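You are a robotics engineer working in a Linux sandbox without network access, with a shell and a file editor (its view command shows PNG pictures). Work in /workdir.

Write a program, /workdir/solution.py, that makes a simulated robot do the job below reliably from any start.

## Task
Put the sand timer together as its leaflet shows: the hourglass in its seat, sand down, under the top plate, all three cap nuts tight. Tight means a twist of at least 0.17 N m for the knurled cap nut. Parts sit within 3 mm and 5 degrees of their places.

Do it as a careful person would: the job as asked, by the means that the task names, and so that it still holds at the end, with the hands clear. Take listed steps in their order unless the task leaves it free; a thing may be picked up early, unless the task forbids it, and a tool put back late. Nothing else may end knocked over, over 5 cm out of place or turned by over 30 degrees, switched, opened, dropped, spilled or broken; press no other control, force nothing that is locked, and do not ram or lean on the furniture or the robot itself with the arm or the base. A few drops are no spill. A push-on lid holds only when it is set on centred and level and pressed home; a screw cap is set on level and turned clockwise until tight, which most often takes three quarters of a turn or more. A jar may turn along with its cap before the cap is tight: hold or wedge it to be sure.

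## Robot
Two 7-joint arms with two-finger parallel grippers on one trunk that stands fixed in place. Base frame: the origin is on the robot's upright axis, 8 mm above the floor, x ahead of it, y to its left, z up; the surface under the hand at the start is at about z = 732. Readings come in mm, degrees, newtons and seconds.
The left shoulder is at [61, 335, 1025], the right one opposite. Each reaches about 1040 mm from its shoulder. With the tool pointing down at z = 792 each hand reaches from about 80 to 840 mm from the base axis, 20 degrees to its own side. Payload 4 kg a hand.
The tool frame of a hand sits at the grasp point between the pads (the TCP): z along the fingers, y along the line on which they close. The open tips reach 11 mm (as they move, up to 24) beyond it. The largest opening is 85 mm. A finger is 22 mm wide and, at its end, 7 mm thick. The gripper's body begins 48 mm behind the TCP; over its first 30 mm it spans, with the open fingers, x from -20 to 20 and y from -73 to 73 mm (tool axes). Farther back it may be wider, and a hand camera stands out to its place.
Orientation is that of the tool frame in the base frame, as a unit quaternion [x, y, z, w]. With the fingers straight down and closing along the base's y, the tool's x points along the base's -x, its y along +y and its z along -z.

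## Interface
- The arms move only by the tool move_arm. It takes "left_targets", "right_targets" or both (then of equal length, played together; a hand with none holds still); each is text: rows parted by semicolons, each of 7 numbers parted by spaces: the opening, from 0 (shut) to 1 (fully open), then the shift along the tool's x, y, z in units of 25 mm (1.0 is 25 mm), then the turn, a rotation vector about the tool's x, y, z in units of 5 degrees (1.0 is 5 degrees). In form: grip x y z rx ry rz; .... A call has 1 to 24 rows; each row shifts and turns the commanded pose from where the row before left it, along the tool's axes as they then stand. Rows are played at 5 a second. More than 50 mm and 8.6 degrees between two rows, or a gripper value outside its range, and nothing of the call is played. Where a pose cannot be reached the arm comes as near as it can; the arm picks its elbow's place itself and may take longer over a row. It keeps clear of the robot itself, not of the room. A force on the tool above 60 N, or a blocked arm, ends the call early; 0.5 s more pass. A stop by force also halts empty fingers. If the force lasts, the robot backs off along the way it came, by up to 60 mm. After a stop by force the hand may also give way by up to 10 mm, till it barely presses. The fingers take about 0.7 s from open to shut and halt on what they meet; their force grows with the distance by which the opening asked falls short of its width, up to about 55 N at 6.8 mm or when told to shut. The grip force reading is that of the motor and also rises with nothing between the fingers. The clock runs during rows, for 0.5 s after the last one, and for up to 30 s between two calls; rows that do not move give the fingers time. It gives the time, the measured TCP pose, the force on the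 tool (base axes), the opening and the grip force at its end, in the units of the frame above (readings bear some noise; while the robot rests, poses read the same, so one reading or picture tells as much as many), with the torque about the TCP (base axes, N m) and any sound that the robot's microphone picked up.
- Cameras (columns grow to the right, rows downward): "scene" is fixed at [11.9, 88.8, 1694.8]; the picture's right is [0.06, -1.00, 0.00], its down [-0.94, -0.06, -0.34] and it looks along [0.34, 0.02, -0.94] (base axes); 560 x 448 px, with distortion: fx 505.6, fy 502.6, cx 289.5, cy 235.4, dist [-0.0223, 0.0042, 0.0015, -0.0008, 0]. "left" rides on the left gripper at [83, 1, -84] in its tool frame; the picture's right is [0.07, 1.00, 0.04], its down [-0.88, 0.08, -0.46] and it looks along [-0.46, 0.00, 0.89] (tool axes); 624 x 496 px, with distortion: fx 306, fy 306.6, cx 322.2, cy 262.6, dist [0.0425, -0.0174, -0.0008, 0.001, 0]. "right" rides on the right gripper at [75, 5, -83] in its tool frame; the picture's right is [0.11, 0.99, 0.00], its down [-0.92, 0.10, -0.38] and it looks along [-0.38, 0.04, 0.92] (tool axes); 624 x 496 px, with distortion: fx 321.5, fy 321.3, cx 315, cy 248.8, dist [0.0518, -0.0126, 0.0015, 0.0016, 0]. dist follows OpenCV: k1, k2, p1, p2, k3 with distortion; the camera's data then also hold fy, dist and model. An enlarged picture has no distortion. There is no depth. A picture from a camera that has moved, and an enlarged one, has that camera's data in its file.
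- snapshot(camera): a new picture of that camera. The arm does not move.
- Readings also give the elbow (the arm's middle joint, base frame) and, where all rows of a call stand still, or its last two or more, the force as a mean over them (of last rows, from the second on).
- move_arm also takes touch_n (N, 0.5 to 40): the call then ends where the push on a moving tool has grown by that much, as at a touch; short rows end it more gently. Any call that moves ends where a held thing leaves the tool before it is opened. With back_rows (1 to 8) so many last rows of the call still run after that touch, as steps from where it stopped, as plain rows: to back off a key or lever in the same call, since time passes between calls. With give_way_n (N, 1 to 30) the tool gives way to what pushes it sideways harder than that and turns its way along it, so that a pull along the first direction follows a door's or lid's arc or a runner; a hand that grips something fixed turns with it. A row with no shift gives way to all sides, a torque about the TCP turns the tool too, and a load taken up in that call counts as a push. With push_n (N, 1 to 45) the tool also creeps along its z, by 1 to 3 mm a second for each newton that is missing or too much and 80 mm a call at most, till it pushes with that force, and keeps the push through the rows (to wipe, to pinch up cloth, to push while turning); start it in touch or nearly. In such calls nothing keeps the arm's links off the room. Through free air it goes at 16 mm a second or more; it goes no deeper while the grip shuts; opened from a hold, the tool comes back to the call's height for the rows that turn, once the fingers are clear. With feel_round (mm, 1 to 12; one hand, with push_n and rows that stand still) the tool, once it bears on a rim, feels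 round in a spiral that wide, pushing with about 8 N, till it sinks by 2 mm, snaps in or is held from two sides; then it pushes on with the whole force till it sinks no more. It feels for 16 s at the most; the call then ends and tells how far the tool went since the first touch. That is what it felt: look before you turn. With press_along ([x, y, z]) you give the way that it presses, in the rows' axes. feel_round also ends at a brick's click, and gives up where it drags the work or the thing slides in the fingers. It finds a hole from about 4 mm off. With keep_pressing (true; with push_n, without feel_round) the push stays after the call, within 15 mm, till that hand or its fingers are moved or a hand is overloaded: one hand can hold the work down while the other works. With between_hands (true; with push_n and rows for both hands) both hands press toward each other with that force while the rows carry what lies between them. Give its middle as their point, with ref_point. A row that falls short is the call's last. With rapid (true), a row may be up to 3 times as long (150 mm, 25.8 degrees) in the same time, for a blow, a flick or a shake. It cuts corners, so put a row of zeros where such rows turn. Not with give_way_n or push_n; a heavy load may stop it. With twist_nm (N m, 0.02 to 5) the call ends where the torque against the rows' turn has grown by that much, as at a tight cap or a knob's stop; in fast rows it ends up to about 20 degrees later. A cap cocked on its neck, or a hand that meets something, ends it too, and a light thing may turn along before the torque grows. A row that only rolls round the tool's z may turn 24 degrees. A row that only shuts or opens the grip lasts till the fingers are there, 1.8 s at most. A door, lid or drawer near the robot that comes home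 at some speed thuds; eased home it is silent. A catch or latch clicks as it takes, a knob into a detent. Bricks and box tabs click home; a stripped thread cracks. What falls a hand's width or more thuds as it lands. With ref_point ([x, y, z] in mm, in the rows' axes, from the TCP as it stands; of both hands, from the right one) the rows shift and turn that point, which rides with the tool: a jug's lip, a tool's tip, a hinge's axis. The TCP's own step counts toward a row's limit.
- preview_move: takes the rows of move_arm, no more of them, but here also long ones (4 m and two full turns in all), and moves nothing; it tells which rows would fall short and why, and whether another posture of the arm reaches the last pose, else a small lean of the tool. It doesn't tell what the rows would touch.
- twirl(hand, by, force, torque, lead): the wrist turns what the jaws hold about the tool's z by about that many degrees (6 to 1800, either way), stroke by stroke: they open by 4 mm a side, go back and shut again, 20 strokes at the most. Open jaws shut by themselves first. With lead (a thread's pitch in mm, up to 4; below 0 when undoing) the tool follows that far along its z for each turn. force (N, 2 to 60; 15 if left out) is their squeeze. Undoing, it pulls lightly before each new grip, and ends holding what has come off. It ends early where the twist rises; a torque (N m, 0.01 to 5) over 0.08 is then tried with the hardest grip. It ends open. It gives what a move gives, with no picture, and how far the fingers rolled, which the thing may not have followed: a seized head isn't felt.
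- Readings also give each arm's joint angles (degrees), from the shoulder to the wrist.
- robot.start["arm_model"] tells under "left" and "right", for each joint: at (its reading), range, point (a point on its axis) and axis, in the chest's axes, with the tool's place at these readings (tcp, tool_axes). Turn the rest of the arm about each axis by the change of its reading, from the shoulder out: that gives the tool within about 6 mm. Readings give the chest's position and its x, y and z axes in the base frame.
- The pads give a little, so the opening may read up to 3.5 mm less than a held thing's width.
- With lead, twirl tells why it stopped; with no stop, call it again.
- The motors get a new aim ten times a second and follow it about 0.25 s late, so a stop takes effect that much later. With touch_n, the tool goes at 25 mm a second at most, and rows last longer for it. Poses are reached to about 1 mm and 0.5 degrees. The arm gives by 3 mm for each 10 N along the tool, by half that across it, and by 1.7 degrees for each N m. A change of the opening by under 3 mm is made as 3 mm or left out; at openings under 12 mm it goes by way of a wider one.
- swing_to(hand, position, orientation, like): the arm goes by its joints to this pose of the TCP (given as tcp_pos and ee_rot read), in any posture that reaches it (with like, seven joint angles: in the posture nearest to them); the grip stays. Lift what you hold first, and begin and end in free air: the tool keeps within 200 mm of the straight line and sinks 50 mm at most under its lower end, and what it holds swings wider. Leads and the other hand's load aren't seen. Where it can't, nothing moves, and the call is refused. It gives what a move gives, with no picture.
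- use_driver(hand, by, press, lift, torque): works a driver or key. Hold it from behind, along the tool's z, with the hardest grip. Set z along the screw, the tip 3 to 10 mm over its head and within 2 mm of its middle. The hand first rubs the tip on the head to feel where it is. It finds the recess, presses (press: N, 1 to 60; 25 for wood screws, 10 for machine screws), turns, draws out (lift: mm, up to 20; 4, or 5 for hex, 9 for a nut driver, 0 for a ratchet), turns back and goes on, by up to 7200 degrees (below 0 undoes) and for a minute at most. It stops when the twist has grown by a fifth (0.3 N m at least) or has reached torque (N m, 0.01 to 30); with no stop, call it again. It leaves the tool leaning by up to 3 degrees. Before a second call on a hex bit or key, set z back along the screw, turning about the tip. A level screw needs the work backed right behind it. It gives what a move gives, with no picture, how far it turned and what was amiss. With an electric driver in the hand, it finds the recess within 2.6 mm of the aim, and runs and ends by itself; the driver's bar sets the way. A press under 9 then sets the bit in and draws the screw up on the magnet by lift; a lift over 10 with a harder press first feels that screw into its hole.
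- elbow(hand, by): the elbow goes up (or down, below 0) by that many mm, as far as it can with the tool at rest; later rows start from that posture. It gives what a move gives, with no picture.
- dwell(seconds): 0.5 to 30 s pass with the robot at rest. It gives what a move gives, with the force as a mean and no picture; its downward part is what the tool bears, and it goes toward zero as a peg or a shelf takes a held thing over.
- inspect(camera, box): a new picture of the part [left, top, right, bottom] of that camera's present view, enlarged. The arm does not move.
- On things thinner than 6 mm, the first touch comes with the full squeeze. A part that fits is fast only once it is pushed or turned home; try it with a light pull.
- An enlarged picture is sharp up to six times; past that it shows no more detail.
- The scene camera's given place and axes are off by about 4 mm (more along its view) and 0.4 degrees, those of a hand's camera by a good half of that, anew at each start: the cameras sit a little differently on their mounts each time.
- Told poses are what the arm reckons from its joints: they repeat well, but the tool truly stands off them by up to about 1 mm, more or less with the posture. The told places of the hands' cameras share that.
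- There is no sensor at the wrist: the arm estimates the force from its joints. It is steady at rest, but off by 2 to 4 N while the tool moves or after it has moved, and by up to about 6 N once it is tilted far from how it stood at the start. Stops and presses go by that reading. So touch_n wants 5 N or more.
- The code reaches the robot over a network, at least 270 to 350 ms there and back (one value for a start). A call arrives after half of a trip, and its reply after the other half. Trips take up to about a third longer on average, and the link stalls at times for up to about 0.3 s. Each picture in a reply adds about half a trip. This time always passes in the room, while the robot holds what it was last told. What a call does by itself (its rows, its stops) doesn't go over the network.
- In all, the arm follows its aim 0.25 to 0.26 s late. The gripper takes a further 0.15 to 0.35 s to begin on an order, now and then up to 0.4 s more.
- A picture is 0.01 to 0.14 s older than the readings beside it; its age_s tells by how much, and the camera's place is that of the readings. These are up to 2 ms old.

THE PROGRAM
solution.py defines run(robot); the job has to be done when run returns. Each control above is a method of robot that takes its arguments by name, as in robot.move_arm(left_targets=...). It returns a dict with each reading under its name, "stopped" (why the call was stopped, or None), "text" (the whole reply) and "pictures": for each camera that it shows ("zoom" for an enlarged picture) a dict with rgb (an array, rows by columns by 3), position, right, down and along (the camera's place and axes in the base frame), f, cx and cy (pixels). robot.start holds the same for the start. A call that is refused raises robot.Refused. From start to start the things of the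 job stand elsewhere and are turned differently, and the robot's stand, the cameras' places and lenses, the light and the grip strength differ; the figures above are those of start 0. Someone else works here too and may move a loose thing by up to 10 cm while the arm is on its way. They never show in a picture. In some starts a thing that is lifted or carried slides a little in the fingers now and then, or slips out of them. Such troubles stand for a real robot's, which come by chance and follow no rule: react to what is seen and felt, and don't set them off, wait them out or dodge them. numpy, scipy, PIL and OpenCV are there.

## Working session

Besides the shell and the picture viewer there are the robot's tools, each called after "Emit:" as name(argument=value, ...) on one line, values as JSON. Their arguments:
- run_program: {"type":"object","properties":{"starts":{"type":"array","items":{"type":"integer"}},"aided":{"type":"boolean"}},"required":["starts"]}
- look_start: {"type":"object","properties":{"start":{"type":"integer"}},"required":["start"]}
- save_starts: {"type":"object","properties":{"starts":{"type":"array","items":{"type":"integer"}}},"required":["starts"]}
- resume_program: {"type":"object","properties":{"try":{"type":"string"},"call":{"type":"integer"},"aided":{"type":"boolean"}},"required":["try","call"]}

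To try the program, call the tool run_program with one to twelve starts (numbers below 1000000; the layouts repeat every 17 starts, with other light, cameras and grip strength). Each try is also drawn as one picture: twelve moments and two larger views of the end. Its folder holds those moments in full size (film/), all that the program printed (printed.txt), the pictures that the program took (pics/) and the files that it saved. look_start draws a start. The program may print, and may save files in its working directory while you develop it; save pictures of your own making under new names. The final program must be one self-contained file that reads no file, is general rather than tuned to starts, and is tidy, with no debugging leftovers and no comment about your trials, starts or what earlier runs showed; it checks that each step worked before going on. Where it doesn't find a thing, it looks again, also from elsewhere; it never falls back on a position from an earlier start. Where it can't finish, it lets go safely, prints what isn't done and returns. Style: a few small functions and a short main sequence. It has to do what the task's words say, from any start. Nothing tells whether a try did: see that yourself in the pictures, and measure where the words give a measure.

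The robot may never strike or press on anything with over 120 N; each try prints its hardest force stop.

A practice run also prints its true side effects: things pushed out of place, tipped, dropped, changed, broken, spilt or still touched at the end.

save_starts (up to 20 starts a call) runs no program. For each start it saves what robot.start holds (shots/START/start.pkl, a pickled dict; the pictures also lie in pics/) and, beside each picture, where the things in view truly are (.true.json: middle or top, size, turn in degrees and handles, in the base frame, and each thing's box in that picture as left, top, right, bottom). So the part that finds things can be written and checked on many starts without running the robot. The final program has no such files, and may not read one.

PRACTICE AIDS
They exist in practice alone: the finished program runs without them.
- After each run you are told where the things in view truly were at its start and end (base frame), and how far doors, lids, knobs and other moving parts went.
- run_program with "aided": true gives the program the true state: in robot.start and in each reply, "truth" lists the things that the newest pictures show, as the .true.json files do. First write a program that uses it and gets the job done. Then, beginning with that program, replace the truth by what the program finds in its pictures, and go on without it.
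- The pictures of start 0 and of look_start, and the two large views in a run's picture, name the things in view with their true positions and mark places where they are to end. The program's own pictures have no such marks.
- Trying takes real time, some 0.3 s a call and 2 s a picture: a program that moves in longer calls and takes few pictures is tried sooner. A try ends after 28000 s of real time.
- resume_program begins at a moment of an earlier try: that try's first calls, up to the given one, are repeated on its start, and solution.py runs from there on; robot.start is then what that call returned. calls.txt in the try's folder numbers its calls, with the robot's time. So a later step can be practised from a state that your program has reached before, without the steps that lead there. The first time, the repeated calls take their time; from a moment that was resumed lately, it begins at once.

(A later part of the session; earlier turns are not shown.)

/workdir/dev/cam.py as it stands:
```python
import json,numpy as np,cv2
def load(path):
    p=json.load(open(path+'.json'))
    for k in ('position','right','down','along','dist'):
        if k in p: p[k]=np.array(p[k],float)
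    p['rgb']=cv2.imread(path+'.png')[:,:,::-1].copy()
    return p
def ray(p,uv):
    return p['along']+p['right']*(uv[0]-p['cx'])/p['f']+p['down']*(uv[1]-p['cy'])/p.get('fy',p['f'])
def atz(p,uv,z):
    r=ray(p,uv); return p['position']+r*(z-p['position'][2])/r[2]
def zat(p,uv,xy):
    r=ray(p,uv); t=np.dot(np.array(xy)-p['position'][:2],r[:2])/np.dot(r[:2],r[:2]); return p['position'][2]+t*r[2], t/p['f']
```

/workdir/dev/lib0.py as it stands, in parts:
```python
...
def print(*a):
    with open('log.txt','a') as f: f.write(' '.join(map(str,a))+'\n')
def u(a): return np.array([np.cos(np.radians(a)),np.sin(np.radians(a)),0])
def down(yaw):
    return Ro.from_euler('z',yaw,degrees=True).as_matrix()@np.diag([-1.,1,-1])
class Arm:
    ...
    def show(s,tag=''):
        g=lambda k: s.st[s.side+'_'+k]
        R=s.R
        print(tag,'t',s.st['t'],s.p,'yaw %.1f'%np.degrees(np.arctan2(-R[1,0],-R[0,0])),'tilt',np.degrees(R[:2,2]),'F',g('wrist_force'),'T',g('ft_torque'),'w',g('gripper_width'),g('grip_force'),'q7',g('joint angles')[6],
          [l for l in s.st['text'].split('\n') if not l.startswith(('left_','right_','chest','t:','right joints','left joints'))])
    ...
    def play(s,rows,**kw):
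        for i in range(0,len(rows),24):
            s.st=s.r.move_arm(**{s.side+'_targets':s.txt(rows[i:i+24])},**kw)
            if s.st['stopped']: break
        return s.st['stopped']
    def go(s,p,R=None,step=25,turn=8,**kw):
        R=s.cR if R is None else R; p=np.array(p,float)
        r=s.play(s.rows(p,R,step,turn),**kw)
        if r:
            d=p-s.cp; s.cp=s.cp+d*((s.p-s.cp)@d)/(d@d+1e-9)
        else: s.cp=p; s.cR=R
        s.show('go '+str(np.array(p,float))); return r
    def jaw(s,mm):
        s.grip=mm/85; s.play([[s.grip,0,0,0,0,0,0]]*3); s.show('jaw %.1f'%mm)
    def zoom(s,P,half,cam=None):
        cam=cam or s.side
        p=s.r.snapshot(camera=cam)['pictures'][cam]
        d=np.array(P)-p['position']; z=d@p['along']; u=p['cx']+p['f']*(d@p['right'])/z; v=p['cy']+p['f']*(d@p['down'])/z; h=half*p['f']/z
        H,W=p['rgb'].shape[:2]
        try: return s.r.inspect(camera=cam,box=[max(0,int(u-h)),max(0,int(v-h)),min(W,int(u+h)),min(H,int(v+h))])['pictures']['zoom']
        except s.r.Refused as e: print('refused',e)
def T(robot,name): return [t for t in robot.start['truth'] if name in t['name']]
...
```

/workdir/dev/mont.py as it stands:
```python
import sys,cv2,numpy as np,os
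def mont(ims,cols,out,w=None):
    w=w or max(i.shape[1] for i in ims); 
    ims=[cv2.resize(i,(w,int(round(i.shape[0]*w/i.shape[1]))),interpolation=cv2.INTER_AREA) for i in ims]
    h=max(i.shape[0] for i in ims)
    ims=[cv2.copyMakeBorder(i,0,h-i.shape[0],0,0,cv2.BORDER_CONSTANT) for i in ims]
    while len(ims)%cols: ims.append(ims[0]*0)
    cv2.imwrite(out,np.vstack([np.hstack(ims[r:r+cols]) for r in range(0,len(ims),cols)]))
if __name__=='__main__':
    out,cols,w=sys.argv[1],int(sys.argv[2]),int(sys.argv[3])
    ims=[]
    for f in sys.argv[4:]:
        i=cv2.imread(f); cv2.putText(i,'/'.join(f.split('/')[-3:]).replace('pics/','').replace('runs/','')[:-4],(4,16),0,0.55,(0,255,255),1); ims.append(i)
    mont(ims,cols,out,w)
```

Emit:
resume_program(try="007_start3", call=99, aided=true)

```text
start 3: the program ran to its end; ended at 506 s after 31 calls; force stops 0; side effects: st nut2 is still touched; picture: runs/008_start3/film.png
truly, at the start (base frame, mm): sand timer frame middle [474.0, -15.0, 819.0], turned 21.0 degrees; hourglass middle [448.0, -194.0, 805.0], turned 98.0 degrees; three-armed top plate middle [491.0, 138.0, 746.0], turned 75.0 degrees; knurled cap nut middle [330.0, 22.0, 748.0], turned 158.0 degrees; knurled cap nut middle [362.0, -51.0, 748.0], turned -88.0 degrees; knurled cap nut middle [345.0, -150.0, 748.0], turned -140.0 degrees; business card box middle [493.0, 408.0, 748.0], turned 17.0 degrees; leaflet middle [734.0, -47.0, 872.0], turned -92.0 degrees; yellow video plug middle [435.0, -321.0, 746.0], turned -79.0 degrees; demo reel box middle [335.0, 404.0, 747.0], turned 26.0 degrees; yellow video plug middle [486.0, -390.0, 746.0], turned -67.0 degrees; red mailer right inner wall middle [506.0, 527.0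, 741.0], turned to 0.0 degrees (shut 90.0, open 0.0); yellow video lead middle [349.0, -394.0, 744.0]; white sound plug middle [474.0, -451.0, 745.0], turned -102.0 degrees; red mailer right wall top middle [493.0, 559.0, 741.0], turned to 0.0 degrees (shut 90.0, open 0.0); red mailer right front ear middle [393.0, 565.0, 741.0], turned to -0.0 degrees (shut 90.0, open 0.0)
truly, at the end (base frame, mm): sand timer frame middle [439.0, 34.0, 820.0], turned -114.0 degrees; hourglass middle [439.0, 34.0, 818.0], turned -40.0 degrees; three-armed top plate middle [447.0, 31.0, 885.0], turned -113.0 degrees; knurled cap nut middle [330.0, 22.0, 748.0], turned 158.0 degrees; knurled cap nut middle [362.0, -51.0, 748.0], turned -88.0 degrees; knurled cap nut middle [477.0, 19.0, 899.0], turned -178.0 degrees; demo reel box middle [335.0, 404.0, 747.0], turned 26.0 degrees; leaflet middle [734.0, -47.0, 872.0], turned -92.0 degrees; yellow video plug middle [435.0, -321.0, 746.0], turned -79.0 degrees; yellow video plug middle [486.0, -390.0, 746.0], turned -67.0 degrees
truly, parts that move: red mailer right inner wall turns from 90 (shut) to 0 (open) degrees: 0 at the start, 0 to 0 on the way, 0 at the end; red mailer right wall top turns from 90 (shut) to 0 (open) degrees: 0 at the start, 0 to 0 on the way, 0 at the end; red mailer right front ear turns from 90 (shut) to 0 (open) degrees: -0 at the start, -0 to -0 on the way, -0 at the end
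```

```bash
cd /workdir/runs/$(ls /workdir/runs | tail -1); pwd; cat log.txt | sed 's/the force on the tool changed.*//' | cut -c1-500 | tail -n +5; ls pics/*zoom.png | tail -4
```

```text
/workdir/runs/008_start3
swing t 313.6 [ 400.2  300.2 1000.5] yaw -140.8 tilt [ 0.04 -0.11] F [0.8, -0.6, -0.6] T [0.3, 0.1, -0.1] w 85.2 0.1 q7 -51.1 []
jaw 0.0 t 315.8 [ 400.2  300.2 1000.2] yaw -140.7 tilt [ 0.04 -0.11] F [0.7, -0.4, -0.7] T [0.28, 0.08, -0.1] w 0.0 33.5 q7 -51.1 []
go [329.7  175.1  928.97] t 318.3 [342.8 199.9 942.3] yaw -141.3 tilt [ 21.08 -26.2 ] F [1.3, 1.6, -0.2] T [0.04, 0.23, -0.32] w 0.0 32.7 q7 23.2 ['left hand out of reach, approached as far as the arm can: row 6 (row 6: joint 4 at its end (1 is at the shoulder); short by 9.0 mm and 2.0 degrees)']
go [392.63  97.38 790.97] t 322.0 [351.  192.4 924.7] yaw -141.8 tilt [ 20.68 -26.11] F [1.2, 1.5, -0.9] T [-0.07, 0.28, -0.24] w 0.0 33.0 q7 40.9 ['left hand out of reach, approached as far as the arm can: row 2 (row 2: joint 4 at its end (1 is at the shoulder); short by 8.0 mm and 0.0 degrees)']
go [392.63  97.38 770.97] t 324.0 [351.6 193.3 919.1] yaw -141.7 tilt [ 20.2  -25.85] F [0.3, 0.4, -1.4] T [0.04, 0.0, -0.09] w 0.0 33.9 q7 42.3 ['left hand out of reach, approached as far as the arm can: row 6 (row 6: joint 4 at its end (1 is at the shoulder); short by 4.0 mm and 0.0 degrees)']
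press t 325.0 [352.6 194.1 916. ] yaw -141.7 tilt [ 20.2  -25.85] F [1.0, -0.1, -1.1] T [0.04, 0.22, -0.02] w 0.0 32.5 q7 43.5 ['left hand out of reach, approached as far as the arm can: row 1 (row 1: joint 4 at its end (1 is at the shoulder); short by 0.0 mm and 0.0 degrees)']
go [456.6  20.7 918.7] t 329.2 [457.2  20.2 917.8] yaw -160.5 tilt [ 0.06 -0.34] F [0.4, 0.0, 0.6] T [-0.08, 0.03, 0.39] w 31.6 0.1 q7 -25.1 []
twirl 0.20 t 361.4 [457.1  20.3 919.3] yaw -160.7 tilt [ 0.61 -0.83] F [0.6, 0.2, 1.8] T [-0.11, 0.13, 0.15] w 31.6 0.1 q7 -25.8 ['fingers rolled: 360.0', 'strokes: 4']
   left t 361.4 [354.4 194.9 908.4] yaw -142.2 tilt [ 19.62 -26.08] F [0.3, 0.1, 0.2] T [0.17, 0.09, -0.04] w 0.0 32.9 q7 47.1 ['fingers rolled: 360.0', 'strokes: 4']
[('sand ti', [451.0, 59.0, 819.0], -174.0), ('hourgla', [451.0, 59.0, 817.0], -98.0), ('three-a', [452.0, 51.0, 885.0], -174.0), ('knurled', [455.0, 20.0, 899.0], 125.0)]
twirl 0.30 t 404.4 [455.1  20.4 919.7] yaw -160.8 tilt [ 0.94 -0.77] F [1.0, 0.9, 0.2] T [-0.15, 0.07, 0.25] w 31.6 0.0 q7 -26.4 ['fingers rolled: 360.0', 'strokes: 6']
   left t 404.4 [356.2 196.9 899.9] yaw -142.2 tilt [ 19.01 -25.88] F [0.8, 1.0, -0.8] T [0.01, 0.19, -0.13] w 0.0 33.3 q7 49.1 ['fingers rolled: 360.0', 'strokes: 6']
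[('sand ti', [475.0, 58.0, 819.0], 151.0), ('hourgla', [474.0, 58.0, 817.0], -133.0), ('three-a', [470.0, 51.0, 885.0], 151.0), ('knurled', [455.0, 23.0, 899.0], 87.0)]
twirl 0.40 t 437.5 [454.8  21.4 919.5] yaw -160.8 tilt [ 0.83 -0.79] F [0.2, 1.6, -0.2] T [-0.32, 0.21, 0.26] w 31.6 0.2 q7 -26.4 ['fingers rolled: 360.0', 'strokes: 4']
   left t 437.5 [356.2 196.9 899.9] yaw -142.2 tilt [ 19.01 -25.88] F [0.8, 0.7, -1.4] T [-0.04, 0.14, -0.12] w 0.0 32.7 q7 49.1 ['fingers rolled: 360.0', 'strokes: 4']
[('sand ti', [477.0, 59.0, 819.0], 152.0), ('hourgla', [477.0, 59.0, 817.0], -132.0), ('three-a', [473.0, 52.0, 885.0], 152.0), ('knurled', [458.0, 24.0, 899.0], 88.0)]
twirl 0.50 t 470.1 [453.9  22.5 919.7] yaw -161.0 tilt [ 0.89 -0.43] F [0.1, 1.4, -0.3] T [-0.19, 0.03, 0.38] w 31.6 0.0 q7 -26.6 ['fingers rolled: 360.0', 'strokes: 4']
   left t 470.1 [356.2 196.9 899.9] yaw -142.2 tilt [ 19.01 -25.88] F [0.6, 0.9, -1.6] T [-0.05, 0.13, -0.08] w 0.0 33.1 q7 49.1 ['fingers rolled: 360.0', 'strokes: 4']
[('sand ti', [477.0, 63.0, 819.0], 154.0), ('hourgla', [477.0, 63.0, 817.0], -130.0), ('three-a', [473.0, 56.0, 885.0], 154.0), ('knurled', [460.0, 27.0, 899.0], 90.0)]
twirl 0.70 t 502.5 [454.9  22.7 917.8] yaw -175.6 tilt [ 0.92 -0.19] F [0.7, 0.0, -0.6] T [0.0, 0.25, 0.28] w 0.0 35.7 q7 -39.2 ['fingers rolled: 234.0', 'strokes: 3', 'stopped: the grip shut on nothing']
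   left t 502.5 [356.2 196.9 899.9] yaw -142.2 tilt [ 19.01 -25.88] F [1.6, 1.1, -0.5] T [-0.04, 0.23, -0.14] w 0.0 33.2 q7 49.1 ['fingers rolled: 234.0', 'strokes: 3', 'stopped: the grip shut on nothing']
[('sand ti', [439.0, 34.0, 820.0], -114.0), ('hourgla', [439.0, 34.0, 818.0], -40.0), ('three-a', [447.0, 31.0, 885.0], -113.0), ('knurled', [477.0, 19.0, 899.0], -178.0)]
twirl 1.00 t 505.2 [454.9  22.7 917.8] yaw -175.6 tilt [ 0.92 -0.19] F [0.7, -0.1, -0.5] T [0.01, 0.22, 0.29] w 0.0 35.3 q7 -39.2 ['fingers rolled: 0.0', 'strokes: 0', 'stopped: the jaws are shut, and hold nothing']
   left t 505.2 [356.2 196.9 899.9] yaw -142.2 tilt [ 19.01 -25.88] F [1.6, 1.1, -0.6] T [-0.05, 0.24, -0.12] w 0.0 33.2 q7 49.1 ['fingers rolled: 0.0', 'strokes: 0', 'stopped: the jaws are shut, and hold nothing']
[('sand ti', [439.0, 34.0, 820.0], -114.0), ('hourgla', [439.0, 34.0, 818.0], -40.0), ('three-a', [447.0, 31.0, 885.0], -113.0), ('knurled', [477.0, 19.0, 899.0], -178.0)]
pics/130_zoom.png
pics/133_zoom.png
pics/143_zoom.png
pics/145_zoom.png
```

```bash
cd /workdir; head -4 runs/008_start3/log.txt | cut -c1-120; python3 - <<'E'
import sys; sys.path.insert(0,'dev')
from cam import *
from mont import mont
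from scipy.spatial.transform import Rotation as Ro
ims=[]
for n,yaw,ax in ((129,-180,0),(132,-90,1)):
    p=load(f'runs/008_start3/pics/{n}_left')
    R=Ro.from_euler('z',yaw,degrees=True).as_matrix()@np.diag([-1.,1,-1])
    a,z=np.meshgrid(np.arange(-160,160,0.4),np.arange(-360,40,0.4))
    P=np.array([440,-40,980])+a[...,None]*R[:,ax]+z[...,None]*R[:,2]-p['position']
    d=P@p['along']; x=P@p['right']/d; y=P@p['down']/d; r2=x*x+y*y; k=1+p['dist'][0]*r2+p['dist'][1]*r2*r2
    im=cv2.remap(p['rgb'][:,:,::-1].copy(),(p['cx']+p['f']*x*k).astype('f4'),(p['cy']+p['fy']*y*k).astype('f4'),cv2.INTER_CUBIC)
    im=(255*(im/255.)**0.5).astype('u1')
    for g in range(-160,160,20):
        cv2.line(im,(int((g+160)/.4),0),(int((g+160)/.4),1000),(0,160,0),1); cv2.putText(im,str(g),(int((g+160)/.4),995),0,.4,(0,0,255))
    for g in range(-360,40,20):
        cv2.line(im,(0,int((g+360)/.4)),(800,int((g+360)/.4)),(0,160,0),1); cv2.putText(im,str(g),(0,int((g+360)/.4)),0,.4,(0,0,255))
    ims.append(im)
mont(ims,2,'dev/a.png')
E
```

```text
go [456.6  20.7 981.7] t 300.8 [456.6  20.4 981.5] yaw -160.4 tilt [ 0.17 -0.32] F [-0.5, 2.7, -1.0] T [-0.29, -0.01, 0.
go [440. -40. 980.] t 302.2 [440.3 -40.7 979.8] yaw 179.7 tilt [0.11 0.11] F [0.5, 2.5, -0.6] T [-0.29, 0.15, 0.11] w 31
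go [440. -40. 980.] t 306.4 [440.6 -40.6 979.4] yaw -90.0 tilt [-0.24 -0.24] F [1.0, 1.0, -0.3] T [-0.06, 0.34, 0.18] w 
go [456.6  20.7 981.7] t 309.9 [456.9  20.6 981.6] yaw -160.7 tilt [ 0.06 -0.34] F [1.4, -0.5, 0.5] T [-0.07, 0.41, 0.18
```

View /workdir/dev/a.png

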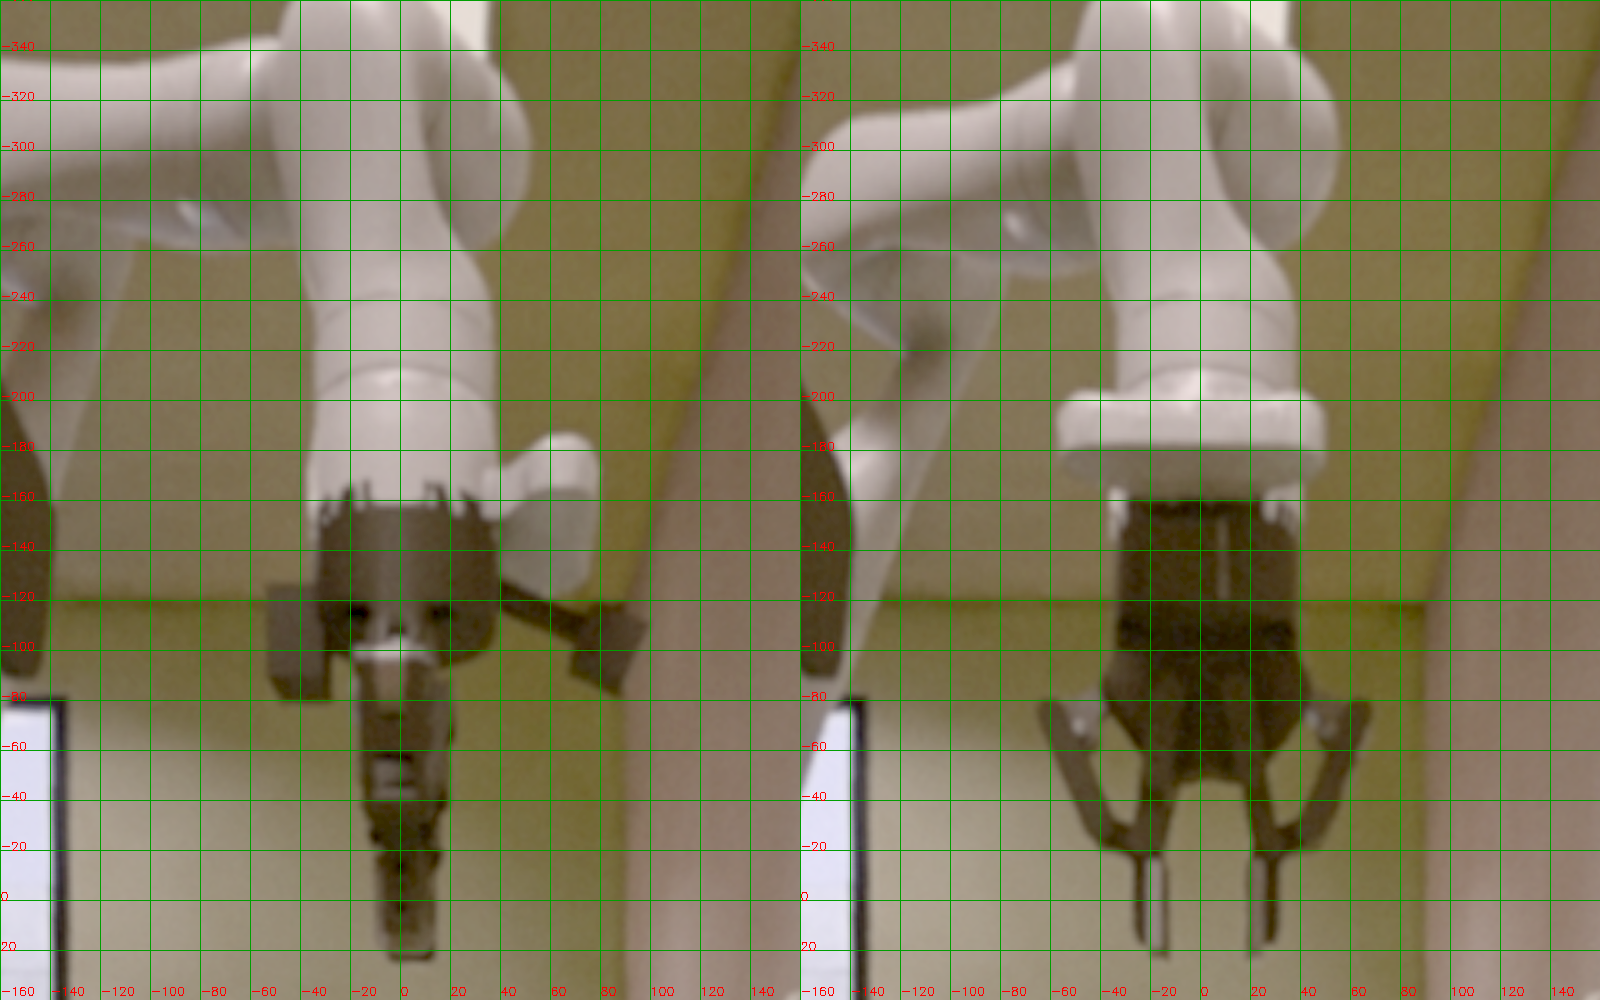

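```bash
cd /workdir; cat dev/lib0.py > solution.py; cat >> solution.py <<'E'
def run(robot):
    a=Arm(robot,'right'); b=Arm(robot,'left')
    z0=740; R=40.3
    c=np.array([431,50,z0])
    p0=a.p; R0=down(-160)
    a.go(p0+[0,0,60],R0)
    b.st=robot.swing_to(hand='left',position=[440,300,1000],orientation=list(Ro.from_matrix(down(-175)).as_quat()),like=[-10,19,-26,92,9,71,-20]); b.show('swing'); b.cp=b.p; b.cR=b.R
    b.jaw(0)
    Rl=Ro.from_rotvec(45*u(95+90),degrees=True).as_matrix()@down(-175)
    tip=c+44*u(122)+[0,0,17+5]
    tcp=tip-24*Rl[:,2]
    b.go(tcp+100*u(95)+[0,0,150],Rl)
    b.go(tcp+[0,0,12],step=15)
    if not b.go(tcp+[0,0,-8],step=1.5,touch_n=8): return
    b.play([[0,0,0,0,0,0,0]]*10,push_n=25,press_along=list(Rl.T@[0,0,-1]),keep_pressing=True); b.show('press')
    b.zoom(c+[0,0,80],160,'scene')
    b.zoom(tip,50)
    a.go(p0+[0,0,-3],step=10)
    def st():
        t=robot.snapshot(camera='scene')['truth']
        print([(x['name'][:7],x['centre'],x['yaw']) for x in t if x['centre'][2]>800 and x['name'][:4] in('sand','knur')], a.st['left_tcp_pos'],a.st['left_wrist_force'],a.st['left_ft_torque'])
    st()
    for tq in (0.2,0.2,0.3,0.4,0.5,0.7,1.0):
        a.st=robot.twirl(hand='right',by=360,force=20,torque=tq,lead=0.8); a.show('twirl %.2f'%tq)
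        st()
E
```

```text
(no output)
```

Emit:
resume_program(try="007_start3", call=99, aided=true)

```text
start 3: the program ran to its end; ended at 342 s after 27 calls; force stops 0; side effects: st frame is still touched; st nut2 is still touched; picture: runs/009_start3/film.png
truly, at the start (base frame, mm): sand timer frame middle [474.0, -15.0, 819.0], turned 21.0 degrees; hourglass middle [448.0, -194.0, 805.0], turned 98.0 degrees; three-armed top plate middle [491.0, 138.0, 746.0], turned 75.0 degrees; knurled cap nut middle [330.0, 22.0, 748.0], turned 158.0 degrees; knurled cap nut middle [362.0, -51.0, 748.0], turned -88.0 degrees; knurled cap nut middle [345.0, -150.0, 748.0], turned -140.0 degrees; business card box middle [493.0, 408.0, 748.0], turned 17.0 degrees; leaflet middle [734.0, -47.0, 872.0], turned -92.0 degrees; yellow video plug middle [435.0, -321.0, 746.0], turned -79.0 degrees; demo reel box middle [335.0, 404.0, 747.0], turned 26.0 degrees; yellow video plug middle [486.0, -390.0, 746.0], turned -67.0 degrees; red mailer right inner wall middle [506.0, 527.0, 741.0], turned to 0.0 degrees (shut 90.0, open 0.0); yellow video lead middle [349.0, -394.0, 744.0]; white sound plug middle [474.0, -451.0, 745.0], turned -102.0 degrees; red mailer right wall top middle [493.0, 559.0, 741.0], turned to 0.0 degrees (shut 90.0, open 0.0); red mailer right front ear middle [393.0, 565.0, 741.0], turned to -0.0 degrees (shut 90.0, open 0.0)
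truly, at the end (base frame, mm): sand timer frame middle [428.0, 55.0, 821.0], turned -141.0 degrees; hourglass middle [427.0, 55.0, 819.0], turned -65.0 degrees; three-armed top plate middle [429.0, 53.0, 887.0], turned -141.0 degrees; knurled cap nut middle [330.0, 22.0, 748.0], turned 158.0 degrees; knurled cap nut middle [362.0, -51.0, 748.0], turned -88.0 degrees; knurled cap nut middle [449.0, 29.0, 905.0], turned 126.0 degrees; leaflet middle [734.0, -47.0, 872.0], turned -92.0 degrees; yellow video plug middle [435.0, -321.0, 746.0], turned -79.0 degrees
truly, parts that move: red mailer right inner wall turns from 90 (shut) to 0 (open) degrees: 0 at the start, 0 to 0 on the way, 0 at the end; red mailer right wall top turns from 90 (shut) to 0 (open) degrees: 0 at the start, 0 to 0 on the way, 0 at the end; red mailer right front ear turns from 90 (shut) to 0 (open) degrees: -0 at the start, -0 to -0 on the way, -0 at the end
```

```bash
cd /workdir/runs/$(ls /workdir/runs | tail -1); pwd; cat log.txt | sed 's/the force on the tool changed.*//' | cut -c1-500 | tail -n +4; python3 /workdir/dev/mont.py /workdir/dev/a.png 2 560 $(ls pics/*zoom.png | tail -2)
```

```text
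/workdir/runs/009_start3
go [397.49 203.84 928.97] t 308.7 [397.1 203.9 928.5] yaw -175.1 tilt [  3.6  -39.97] F [0.9, 1.1, -1.6] T [0.05, 0.25, -0.1] w 0.0 33.0 q7 37.9 []
go [406.2  104.22 790.97] t 311.9 [407.  104.2 791.1] yaw -175.0 tilt [  3.65 -40.15] F [0.8, 1.7, -1.2] T [0.0, 0.24, -0.12] w 0.0 33.4 q7 55.1 []
go [406.2  104.22 770.97] t 315.2 [406.6 105.1 778.4] yaw -174.9 tilt [  3.75 -40.14] F [0.3, 1.9, -0.2] T [-0.06, 0.11, 0.0] w 0.0 33.1 q7 55.9 ["stopped in row 13 (left hand): 
press t 318.0 [405.6 106.2 776.7] yaw -175.0 tilt [  4.17 -40.56] F [-2.2, 9.4, 25.8] T [-0.1, -0.01, 0.14] w 0.0 32.9 q7 56.5 []
go [456.6  20.7 918.7] t 322.1 [458.4  22.6 923.2] yaw -160.1 tilt [0.5  0.44] F [4.5, 3.8, 7.0] T [0.08, 0.28, 0.43] w 33.6 1.7 q7 -24.8 []
[('sand ti', [431.0, 50.0, 819.0], -142.0), ('knurled', [456.0, 19.0, 900.0], 128.0)] [406.6, 105.5, 778.2] [1.9, 5.7, 25.6] [-0.18, 0.16, -0.08]
twirl 0.20 t 324.5 [457.9  20.8 934.2] yaw -160.1 tilt [0.37 0.53] F [0.2, 2.6, 1.0] T [-0.14, 0.31, 0.1] w 0.0 35.2 q7 -24.4 ['fingers rolled: 0.0', 'strokes: 0', 'stopped: the grip shut on nothing']
[('sand ti', [430.0, 52.0, 820.0], -141.0), ('knurled', [453.0, 23.0, 902.0], 126.0)] [406.4, 105.6, 777.6] [1.0, 5.9, 23.2] [-0.12, 0.07, -0.08]
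twirl 0.20 t 327.4 [457.6  20.6 934.9] yaw -160.1 tilt [0.37 0.53] F [-0.8, 3.1, 0.9] T [-0.21, 0.1, 0.08] w 0.0 35.7 q7 -24.5 ['fingers rolled: 0.0', 'strokes: 0', 'stopped: the jaws are shut, and hold nothing']
[('sand ti', [429.0, 53.0, 820.0], -141.0), ('knurled', [452.0, 25.0, 903.0], 126.0)] [406.3, 105.7, 777.4] [-0.1, 7.5, 25.0] [-0.07, 0.05, -0.08]
twirl 0.30 t 330.1 [458.   21.1 936. ] yaw -160.1 tilt [0.26 0.51] F [-0.5, 1.0, 1.8] T [-0.09, 0.27, 0.08] w 0.0 35.6 q7 -24.5 ['fingers rolled: 0.0', 'strokes: 0', 'stopped: the jaws are shut, and hold nothing']
[('sand ti', [428.0, 54.0, 821.0], -141.0), ('knurled', [450.0, 27.0, 904.0], 126.0)] [406.0, 105.8, 777.1] [-0.3, 8.0, 24.3] [-0.09, 0.01, -0.07]
twirl 0.40 t 332.9 [457.7  21.2 936.4] yaw -160.1 tilt [0.37 0.53] F [1.6, 0.8, 0.0] T [0.01, 0.42, 0.07] w 0.0 35.2 q7 -24.5 ['fingers rolled: 0.0', 'strokes: 0', 'stopped: the jaws are shut, and hold nothing']
[('sand ti', [428.0, 55.0, 821.0], -141.0), ('knurled', [449.0, 29.0, 905.0], 126.0)] [405.8, 105.9, 776.9] [-0.9, 8.0, 23.5] [-0.1, -0.02, -0.09]
twirl 0.50 t 335.6 [457.7  21.2 936.4] yaw -160.1 tilt [0.37 0.53] F [1.5, 0.5, 0.1] T [0.0, 0.43, 0.09] w 0.0 35.3 q7 -24.5 ['fingers rolled: 0.0', 'strokes: 0', 'stopped: the jaws are shut, and hold nothing']
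[('sand ti', [428.0, 55.0, 821.0], -141.0), ('knurled', [449.0, 29.0, 905.0], 126.0)] [405.8, 105.9, 776.9] [-0.9, 7.9, 23.5] [-0.1, -0.02, -0.07]
twirl 0.70 t 338.4 [457.7  21.2 936.4] yaw -160.1 tilt [0.37 0.53] F [1.7, 0.6, 0.2] T [-0.02, 0.42, 0.09] w 0.0 34.9 q7 -24.5 ['fingers rolled: 0.0', 'strokes: 0', 'stopped: the jaws are shut, and hold nothing']
[('sand ti', [428.0, 55.0, 821.0], -141.0), ('knurled', [449.0, 29.0, 905.0], 126.0)] [405.8, 105.9, 776.9] [-0.7, 8.2, 23.5] [-0.12, 0.0, -0.09]
twirl 1.00 t 341.2 [457.7  21.2 936.4] yaw -160.1 tilt [0.37 0.53] F [1.6, 0.6, 0.1] T [0.0, 0.4, 0.07] w 0.0 35.5 q7 -24.5 ['fingers rolled: 0.0', 'strokes: 0', 'stopped: the jaws are shut, and hold nothing']
[('sand ti', [428.0, 55.0, 821.0], -141.0), ('knurled', [449.0, 29.0, 905.0], 126.0)] [405.8, 105.9, 776.9] [-0.8, 8.0, 23.5] [-0.11, -0.01, -0.09]
```

View /workdir/dev/a.png

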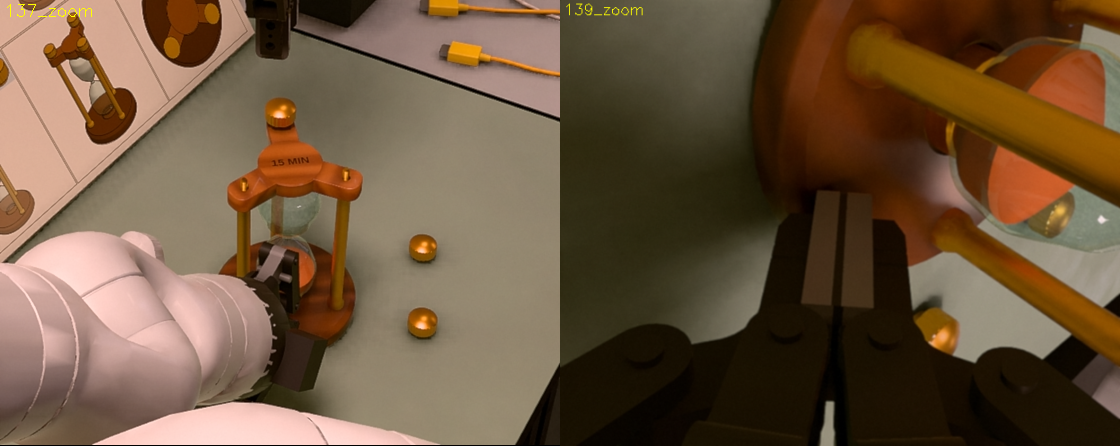

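```bash
cd /workdir; cat dev/lib0.py > solution.py; cat >> solution.py <<'E'
def run(robot):
    a=Arm(robot,'right'); b=Arm(robot,'left')
    z0=740; R=40.3
    c=np.array([431,50,z0])
    p0=a.p; R0=down(-160)
    a.go(p0+[0,0,60],R0)
    b.st=robot.swing_to(hand='left',position=[440,300,1000],orientation=list(Ro.from_matrix(down(75)).as_quat()),like=[-10,19,-26,92,9,71,105]); b.show('swing'); b.cp=b.p; b.cR=b.R
    b.jaw(28)
    Rl=Ro.from_rotvec(70*u(75+90),degrees=True).as_matrix()@down(75)
    tip=c+R*u(69)+[0,0,77]
    tcp=tip-13*Rl[:,2]
    b.go(tcp+70*u(75)+[0,0,150],Rl)
    b.go(tcp+70*u(75),Rl)
    b.zoom(c+[0,0,10],70)
    if b.go(tcp,step=5,touch_n=8): return
    b.jaw(0)
    b.zoom(c+[0,0,80],160,'scene')
    def st():
        t=robot.snapshot(camera='scene')['truth']
        print([(x['name'][:7],x['centre'],x['yaw']) for x in t if x['centre'][2]>800 and x['name'][:4] in('sand','knur')], a.st['left_tcp_pos'],a.st['left_wrist_force'],a.st['left_ft_torque'])
        return [x['centre'] for x in t if x['centre'][2]>800 and x['name'][:4]=='knur']
    n=st()[0]
    a.go([n[0],n[1],950],step=10)
    a.go([n[0],n[1],918.5],step=10)
    for tq in (0.2,0.2,0.3,0.4,0.5,0.7,1.0):
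        a.st=robot.twirl(hand='right',by=360,force=20,torque=tq,lead=0.8); a.show('twirl %.2f'%tq)
        st()
E
```

```text
(no output)
```

Emit:
resume_program(try="007_start3", call=99, aided=true)

```text
start 3: the program ran to its end; ended at 473 s after 28 calls; force stops 0; side effects: st frame is still touched; st nut2 is still touched; picture: runs/010_start3/film.png
truly, at the start (base frame, mm): sand timer frame middle [474.0, -15.0, 819.0], turned 21.0 degrees; hourglass middle [448.0, -194.0, 805.0], turned 98.0 degrees; three-armed top plate middle [491.0, 138.0, 746.0], turned 75.0 degrees; knurled cap nut middle [330.0, 22.0, 748.0], turned 158.0 degrees; knurled cap nut middle [362.0, -51.0, 748.0], turned -88.0 degrees; knurled cap nut middle [345.0, -150.0, 748.0], turned -140.0 degrees; business card box middle [493.0, 408.0, 748.0], turned 17.0 degrees; leaflet middle [734.0, -47.0, 872.0], turned -92.0 degrees; yellow video plug middle [435.0, -321.0, 746.0], turned -79.0 degrees; demo reel box middle [335.0, 404.0, 747.0], turned 26.0 degrees; yellow video plug middle [486.0, -390.0, 746.0], turned -67.0 degrees; red mailer right inner wall middle [506.0, 527.0, 741.0], turned to 0.0 degrees (shut 90.0, open 0.0); yellow video lead middle [349.0, -394.0, 744.0]; white sound plug middle [474.0, -451.0, 745.0], turned -102.0 degrees; red mailer right wall top middle [493.0, 559.0, 741.0], turned to 0.0 degrees (shut 90.0, open 0.0); red mailer right front ear middle [393.0, 565.0, 741.0], turned to -0.0 degrees (shut 90.0, open 0.0)
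truly, at the end (base frame, mm): sand timer frame middle [411.0, 76.0, 822.0], turned 175.0 degrees; hourglass middle [411.0, 75.0, 820.0], turned -108.0 degrees; three-armed top plate middle [411.0, 74.0, 888.0], turned 175.0 degrees; knurled cap nut middle [330.0, 22.0, 748.0], turned 158.0 degrees; knurled cap nut middle [362.0, -51.0, 748.0], turned -88.0 degrees; knurled cap nut middle [409.0, 44.0, 906.0], turned 65.0 degrees; leaflet middle [734.0, -47.0, 872.0], turned -92.0 degrees; yellow video plug middle [435.0, -321.0, 746.0], turned -79.0 degrees
truly, parts that move: red mailer right inner wall turns from 90 (shut) to 0 (open) degrees: 0 at the start, 0 to 0 on the way, 0 at the end; red mailer right wall top turns from 90 (shut) to 0 (open) degrees: 0 at the start, 0 to 0 on the way, 0 at the end; red mailer right front ear turns from 90 (shut) to 0 (open) degrees: -0 at the start, -0 to -0 on the way, -0 at the end
```

```bash
cd /workdir/runs/$(ls /workdir/runs | tail -1); pwd; cat log.txt | sed 's/the force on the tool changed.*//' | cut -c1-500 | tail -n +4; tail -22 calls.txt | tr '\n' ';'; python3 /workdir/dev/mont.py /workdir/dev/a.png 2 560 $(ls pics/*zoom.png | tail -2)
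```

```text
/workdir/runs/010_start3
go [466.72 167.04 971.45] t 313.1 [467.4 167.2 972.7] yaw 74.2 tilt [-13.76 -52.02] F [1.5, 1.4, -2.0] T [0.06, 0.31, -0.13] w 28.3 0.3 q7 132.2 []
go [466.72 167.04 821.45] t 315.1 [467.1 166.7 821.7] yaw 74.2 tilt [-13.76 -52.02] F [1.2, 2.6, -0.9] T [0.22, 0.22, -0.02] w 28.3 0.1 q7 143.7 []
go [448.6   99.42 821.45] t 319.7 [449.   98.8 821.1] yaw 74.2 tilt [-13.76 -52.02] F [0.3, 2.4, -1.7] T [0.03, 0.28, 0.06] w 28.3 0.1 q7 145.5 []
jaw 0.0 t 321.7 [449.1  99.1 821.1] yaw 74.2 tilt [-13.76 -52.02] F [0.4, 2.4, -1.6] T [0.04, 0.32, -0.03] w 9.2 43.4 q7 145.5 []
[('sand ti', [431.0, 50.0, 819.0], -141.0), ('knurled', [456.0, 19.0, 900.0], 124.0)] [480.3, 329.7, 950.4] [1.0, 1.6, -2.3] [0.03, 0.2, -0.16]
go [456.  19. 950.] t 324.6 [456.2  18.2 950. ] yaw -160.1 tilt [0. 0.] F [2.0, 1.2, 0.3] T [-0.25, 0.49, 0.25] w 31.6 0.1 q7 -24.5 []
go [456.   19.  918.5] t 326.2 [456.2  18.5 917.7] yaw -160.1 tilt [0. 0.] F [0.4, 1.2, 1.0] T [-0.14, 0.13, 0.35] w 31.6 0.1 q7 -24.7 []
twirl 0.20 t 356.0 [456.6  19.  917.8] yaw 103.6 tilt [0.14 0.18] F [0.2, 1.5, 0.2] T [-0.31, -0.02, 0.12] w 31.6 0.0 q7 -104.9 ['fingers rolled: 321.0', 'strokes: 4', 'stopped: the twist at the wrist rose to the torque asked for']
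[('sand ti', [431.0, 50.0, 819.0], -140.0), ('knurled', [457.0, 20.0, 899.0], 148.0)] [449.1, 99.1, 821.1] [0.0, 1.1, -1.9] [0.1, 0.35, -0.07]
twirl 0.20 t 368.3 [456.5  19.6 918.3] yaw 103.1 tilt [0.29 0.36] F [0.7, 1.0, -0.9] T [-0.18, 0.14, 0.25] w 31.6 0.0 q7 -105.6 ['fingers rolled: 0.0', 'strokes: 2', 'stopped: the twist at the wrist rose to the torque asked for']
[('sand ti', [432.0, 50.0, 819.0], -140.0), ('knurled', [458.0, 20.0, 899.0], 148.0)] [449.1, 99.1, 821.1] [0.7, 3.1, -1.7] [0.0, 0.36, 0.11]
twirl 0.30 t 380.7 [456.8  19.9 918.6] yaw 94.9 tilt [0.23 0.25] F [-0.3, 0.3, -0.7] T [-0.12, -0.09, 0.2] w 31.6 0.0 q7 -112.8 ['fingers rolled: 1.0', 'strokes: 2', 'stopped: the twist at the wrist rose to the torque asked for']
[('sand ti', [431.0, 51.0, 819.0], -141.0), ('knurled', [456.0, 20.0, 899.0], 142.0)] [449.0, 99.1, 821.0] [-0.2, 1.9, -1.1] [0.17, 0.24, -0.01]
twirl 0.40 t 393.4 [454.1  19.5 919.7] yaw 85.2 tilt [0.01 0.16] F [2.2, 1.5, -0.6] T [-0.27, 0.42, 0.24] w 31.6 0.0 q7 -121.5 ['fingers rolled: 1.0', 'strokes: 2', 'stopped: the twist at the wrist rose to the torque asked for']
[('sand ti', [429.0, 52.0, 819.0], -144.0), ('knurled', [452.0, 20.0, 899.0], 135.0)] [448.8, 99.0, 821.0] [0.1, 2.7, -2.1] [0.06, 0.32, -0.01]
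twirl 0.50 t 440.5 [443.8  25.6 927.7] yaw -57.6 tilt [-0.49 -0.65] F [0.9, 0.3, -0.1] T [-0.08, 0.18, 0.44] w 51.1 0.2 q7 71.3 ['fingers rolled: 121.0', 'strokes: 5', 'stopped: the twist at the wrist rose to the torque asked for']
[('sand ti', [423.0, 59.0, 821.0], -156.0), ('knurled', [440.0, 26.0, 902.0], 99.0)] [449.1, 99.3, 821.2] [0.6, 3.5, -2.7] [0.12, 0.16, 0.0]
twirl 0.70 t 469.6 [413.5  39.6 937.9] yaw -68.0 tilt [-0.42 -0.41] F [0.9, 1.4, 1.8] T [-0.02, 0.21, 0.16] w 0.0 35.6 q7 58.1 ['fingers rolled: 46.0', 'strokes: 2', 'stopped: the grip shut on nothing']
[('sand ti', [411.0, 76.0, 822.0], 175.0), ('knurled', [409.0, 44.0, 906.0], 65.0)] [449.5, 99.5, 821.2] [0.5, 3.6, -1.8] [0.12, 0.1, 0.19]
twirl 1.00 t 472.4 [413.4  39.6 937.9] yaw -68.0 tilt [-0.42 -0.41] F [1.0, 1.3, 1.9] T [-0.02, 0.22, 0.18] w 0.0 35.6 q7 58.1 ['fingers rolled: 0.0', 'strokes: 0', 'stopped: the jaws are shut, and hold nothing']
[('sand ti', [411.0, 76.0, 822.0], 175.0), ('knurled', [409.0, 44.0, 906.0], 65.0)] [449.4, 99.5, 821.1] [0.2, 3.5, -1.6] [0.11, 0.11, 0.18]
106 315.9 s inspect;107 319.7 s move_arm;108 321.7 s move_arm;109 322.0 s snapshot;110 322.4 s inspect;111 322.9 s snapshot;112 324.6 s move_arm;113 326.2 s move_arm;114 356.0 s twirl;115 356.3 s snapshot;116 368.3 s twirl;117 368.6 s snapshot;118 380.7 s twirl;119 381.0 s snapshot;120 393.4 s twirl;121 393.8 s snapshot;122 440.5 s twirl;123 440.9 s snapshot;124 469.6 s twirl;125 469.9 s snapshot;126 472.4 s twirl;127 472.7 s snapshot;
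```

View /workdir/dev/a.png

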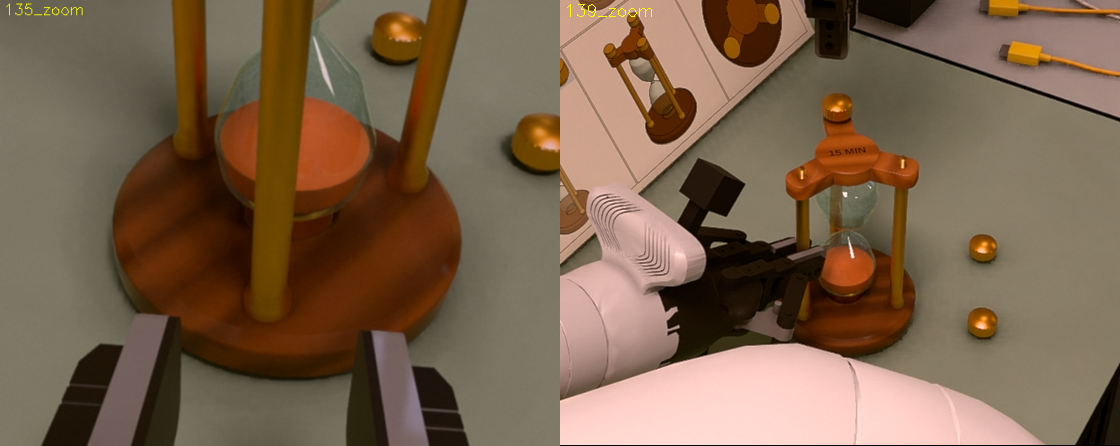

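```bash
cd /workdir; cat dev/lib0.py > solution.py; cat >> solution.py <<'E'
def run(robot):
    a=Arm(robot,'right'); b=Arm(robot,'left')
    def st():
        t=robot.snapshot(camera='scene')['truth']
        print([(x['name'][:7],x['centre'],x['yaw']) for x in t if x['centre'][2]>800 and x['name'][:4] in('sand','knur')])
    def tq():
        r=[robot.dwell(seconds=1) for i in range(3)]
        print('   Tz R',[x['right_ft_torque'][2] for x in r],'L',[x['left_ft_torque'][2] for x in r],'FL',r[-1]['left_wrist_force'],'FR',r[-1]['right_wrist_force'])
    a.st=robot.twirl(hand='right',by=720,force=20,torque=0.1,lead=0.8); a.show('twirl'); st()
    a.grip=31/85
    a.play([[a.grip,0,0,0,0,0,-4]]*4); a.show('back')
    for t in (0.1,0.2,0.2,0.3,0.3,0.4,0.5,0.7):
        a.play([[a.grip,0,0,0,0,0,0.6]]*1)
        a.jaw(0); tq()
        a.play([[0,0,0,0,0,0,0.3]]*24,twist_nm=t); a.show('twist %.2f'%t); tq(); st()
        a.jaw(30)
        a.play([[a.grip,0,0,0,0,0,-4]]*1)
E
```

```text
(no output)
```

Emit:
resume_program(try="010_start3", call=113, aided=true)

```text
start 3: the program ran to its end; ended at 520 s after 99 calls; force stops 0; side effects: st frame is still touched; picture: runs/011_start3/film.png
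truly, at the start (base frame, mm): sand timer frame middle [474.0, -15.0, 819.0], turned 21.0 degrees; hourglass middle [448.0, -194.0, 805.0], turned 98.0 degrees; three-armed top plate middle [491.0, 138.0, 746.0], turned 75.0 degrees; knurled cap nut middle [330.0, 22.0, 748.0], turned 158.0 degrees; knurled cap nut middle [362.0, -51.0, 748.0], turned -88.0 degrees; knurled cap nut middle [345.0, -150.0, 748.0], turned -140.0 degrees; business card box middle [493.0, 408.0, 748.0], turned 17.0 degrees; leaflet middle [734.0, -47.0, 872.0], turned -92.0 degrees; yellow video plug middle [435.0, -321.0, 746.0], turned -79.0 degrees; demo reel box middle [335.0, 404.0, 747.0], turned 26.0 degrees; yellow video plug middle [486.0, -390.0, 746.0], turned -67.0 degrees; red mailer right inner wall middle [506.0, 527.0, 741.0], turned to 0.0 degrees (shut 90.0, open 0.0); yellow video lead middle [349.0, -394.0, 744.0]; white sound plug middle [474.0, -451.0, 745.0], turned -102.0 degrees; red mailer right wall top middle [493.0, 559.0, 741.0], turned to 0.0 degrees (shut 90.0, open 0.0); red mailer right front ear middle [393.0, 565.0, 741.0], turned to -0.0 degrees (shut 90.0, open 0.0)
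truly, at the end (base frame, mm): sand timer frame middle [429.0, 54.0, 819.0], turned -150.0 degrees; hourglass middle [429.0, 54.0, 817.0], turned -73.0 degrees; three-armed top plate middle [433.0, 47.0, 885.0], turned -150.0 degrees; knurled cap nut middle [330.0, 22.0, 748.0], turned 158.0 degrees; knurled cap nut middle [362.0, -51.0, 748.0], turned -88.0 degrees; knurled cap nut middle [449.0, 20.0, 899.0], turned 128.0 degrees; leaflet middle [734.0, -47.0, 872.0], turned -92.0 degrees; yellow video plug middle [435.0, -321.0, 746.0], turned -79.0 degrees; yellow video plug middle [486.0, -390.0, 746.0], turned -67.0 degrees
truly, parts that move: red mailer right inner wall turns from 90 (shut) to 0 (open) degrees: 0 at the start, 0 to 0 on the way, 0 at the end; red mailer right wall top turns from 90 (shut) to 0 (open) degrees: 0 at the start, 0 to 0 on the way, 0 at the end; red mailer right front ear turns from 90 (shut) to 0 (open) degrees: -0 at the start, -0 to -0 on the way, -0 at the end
```

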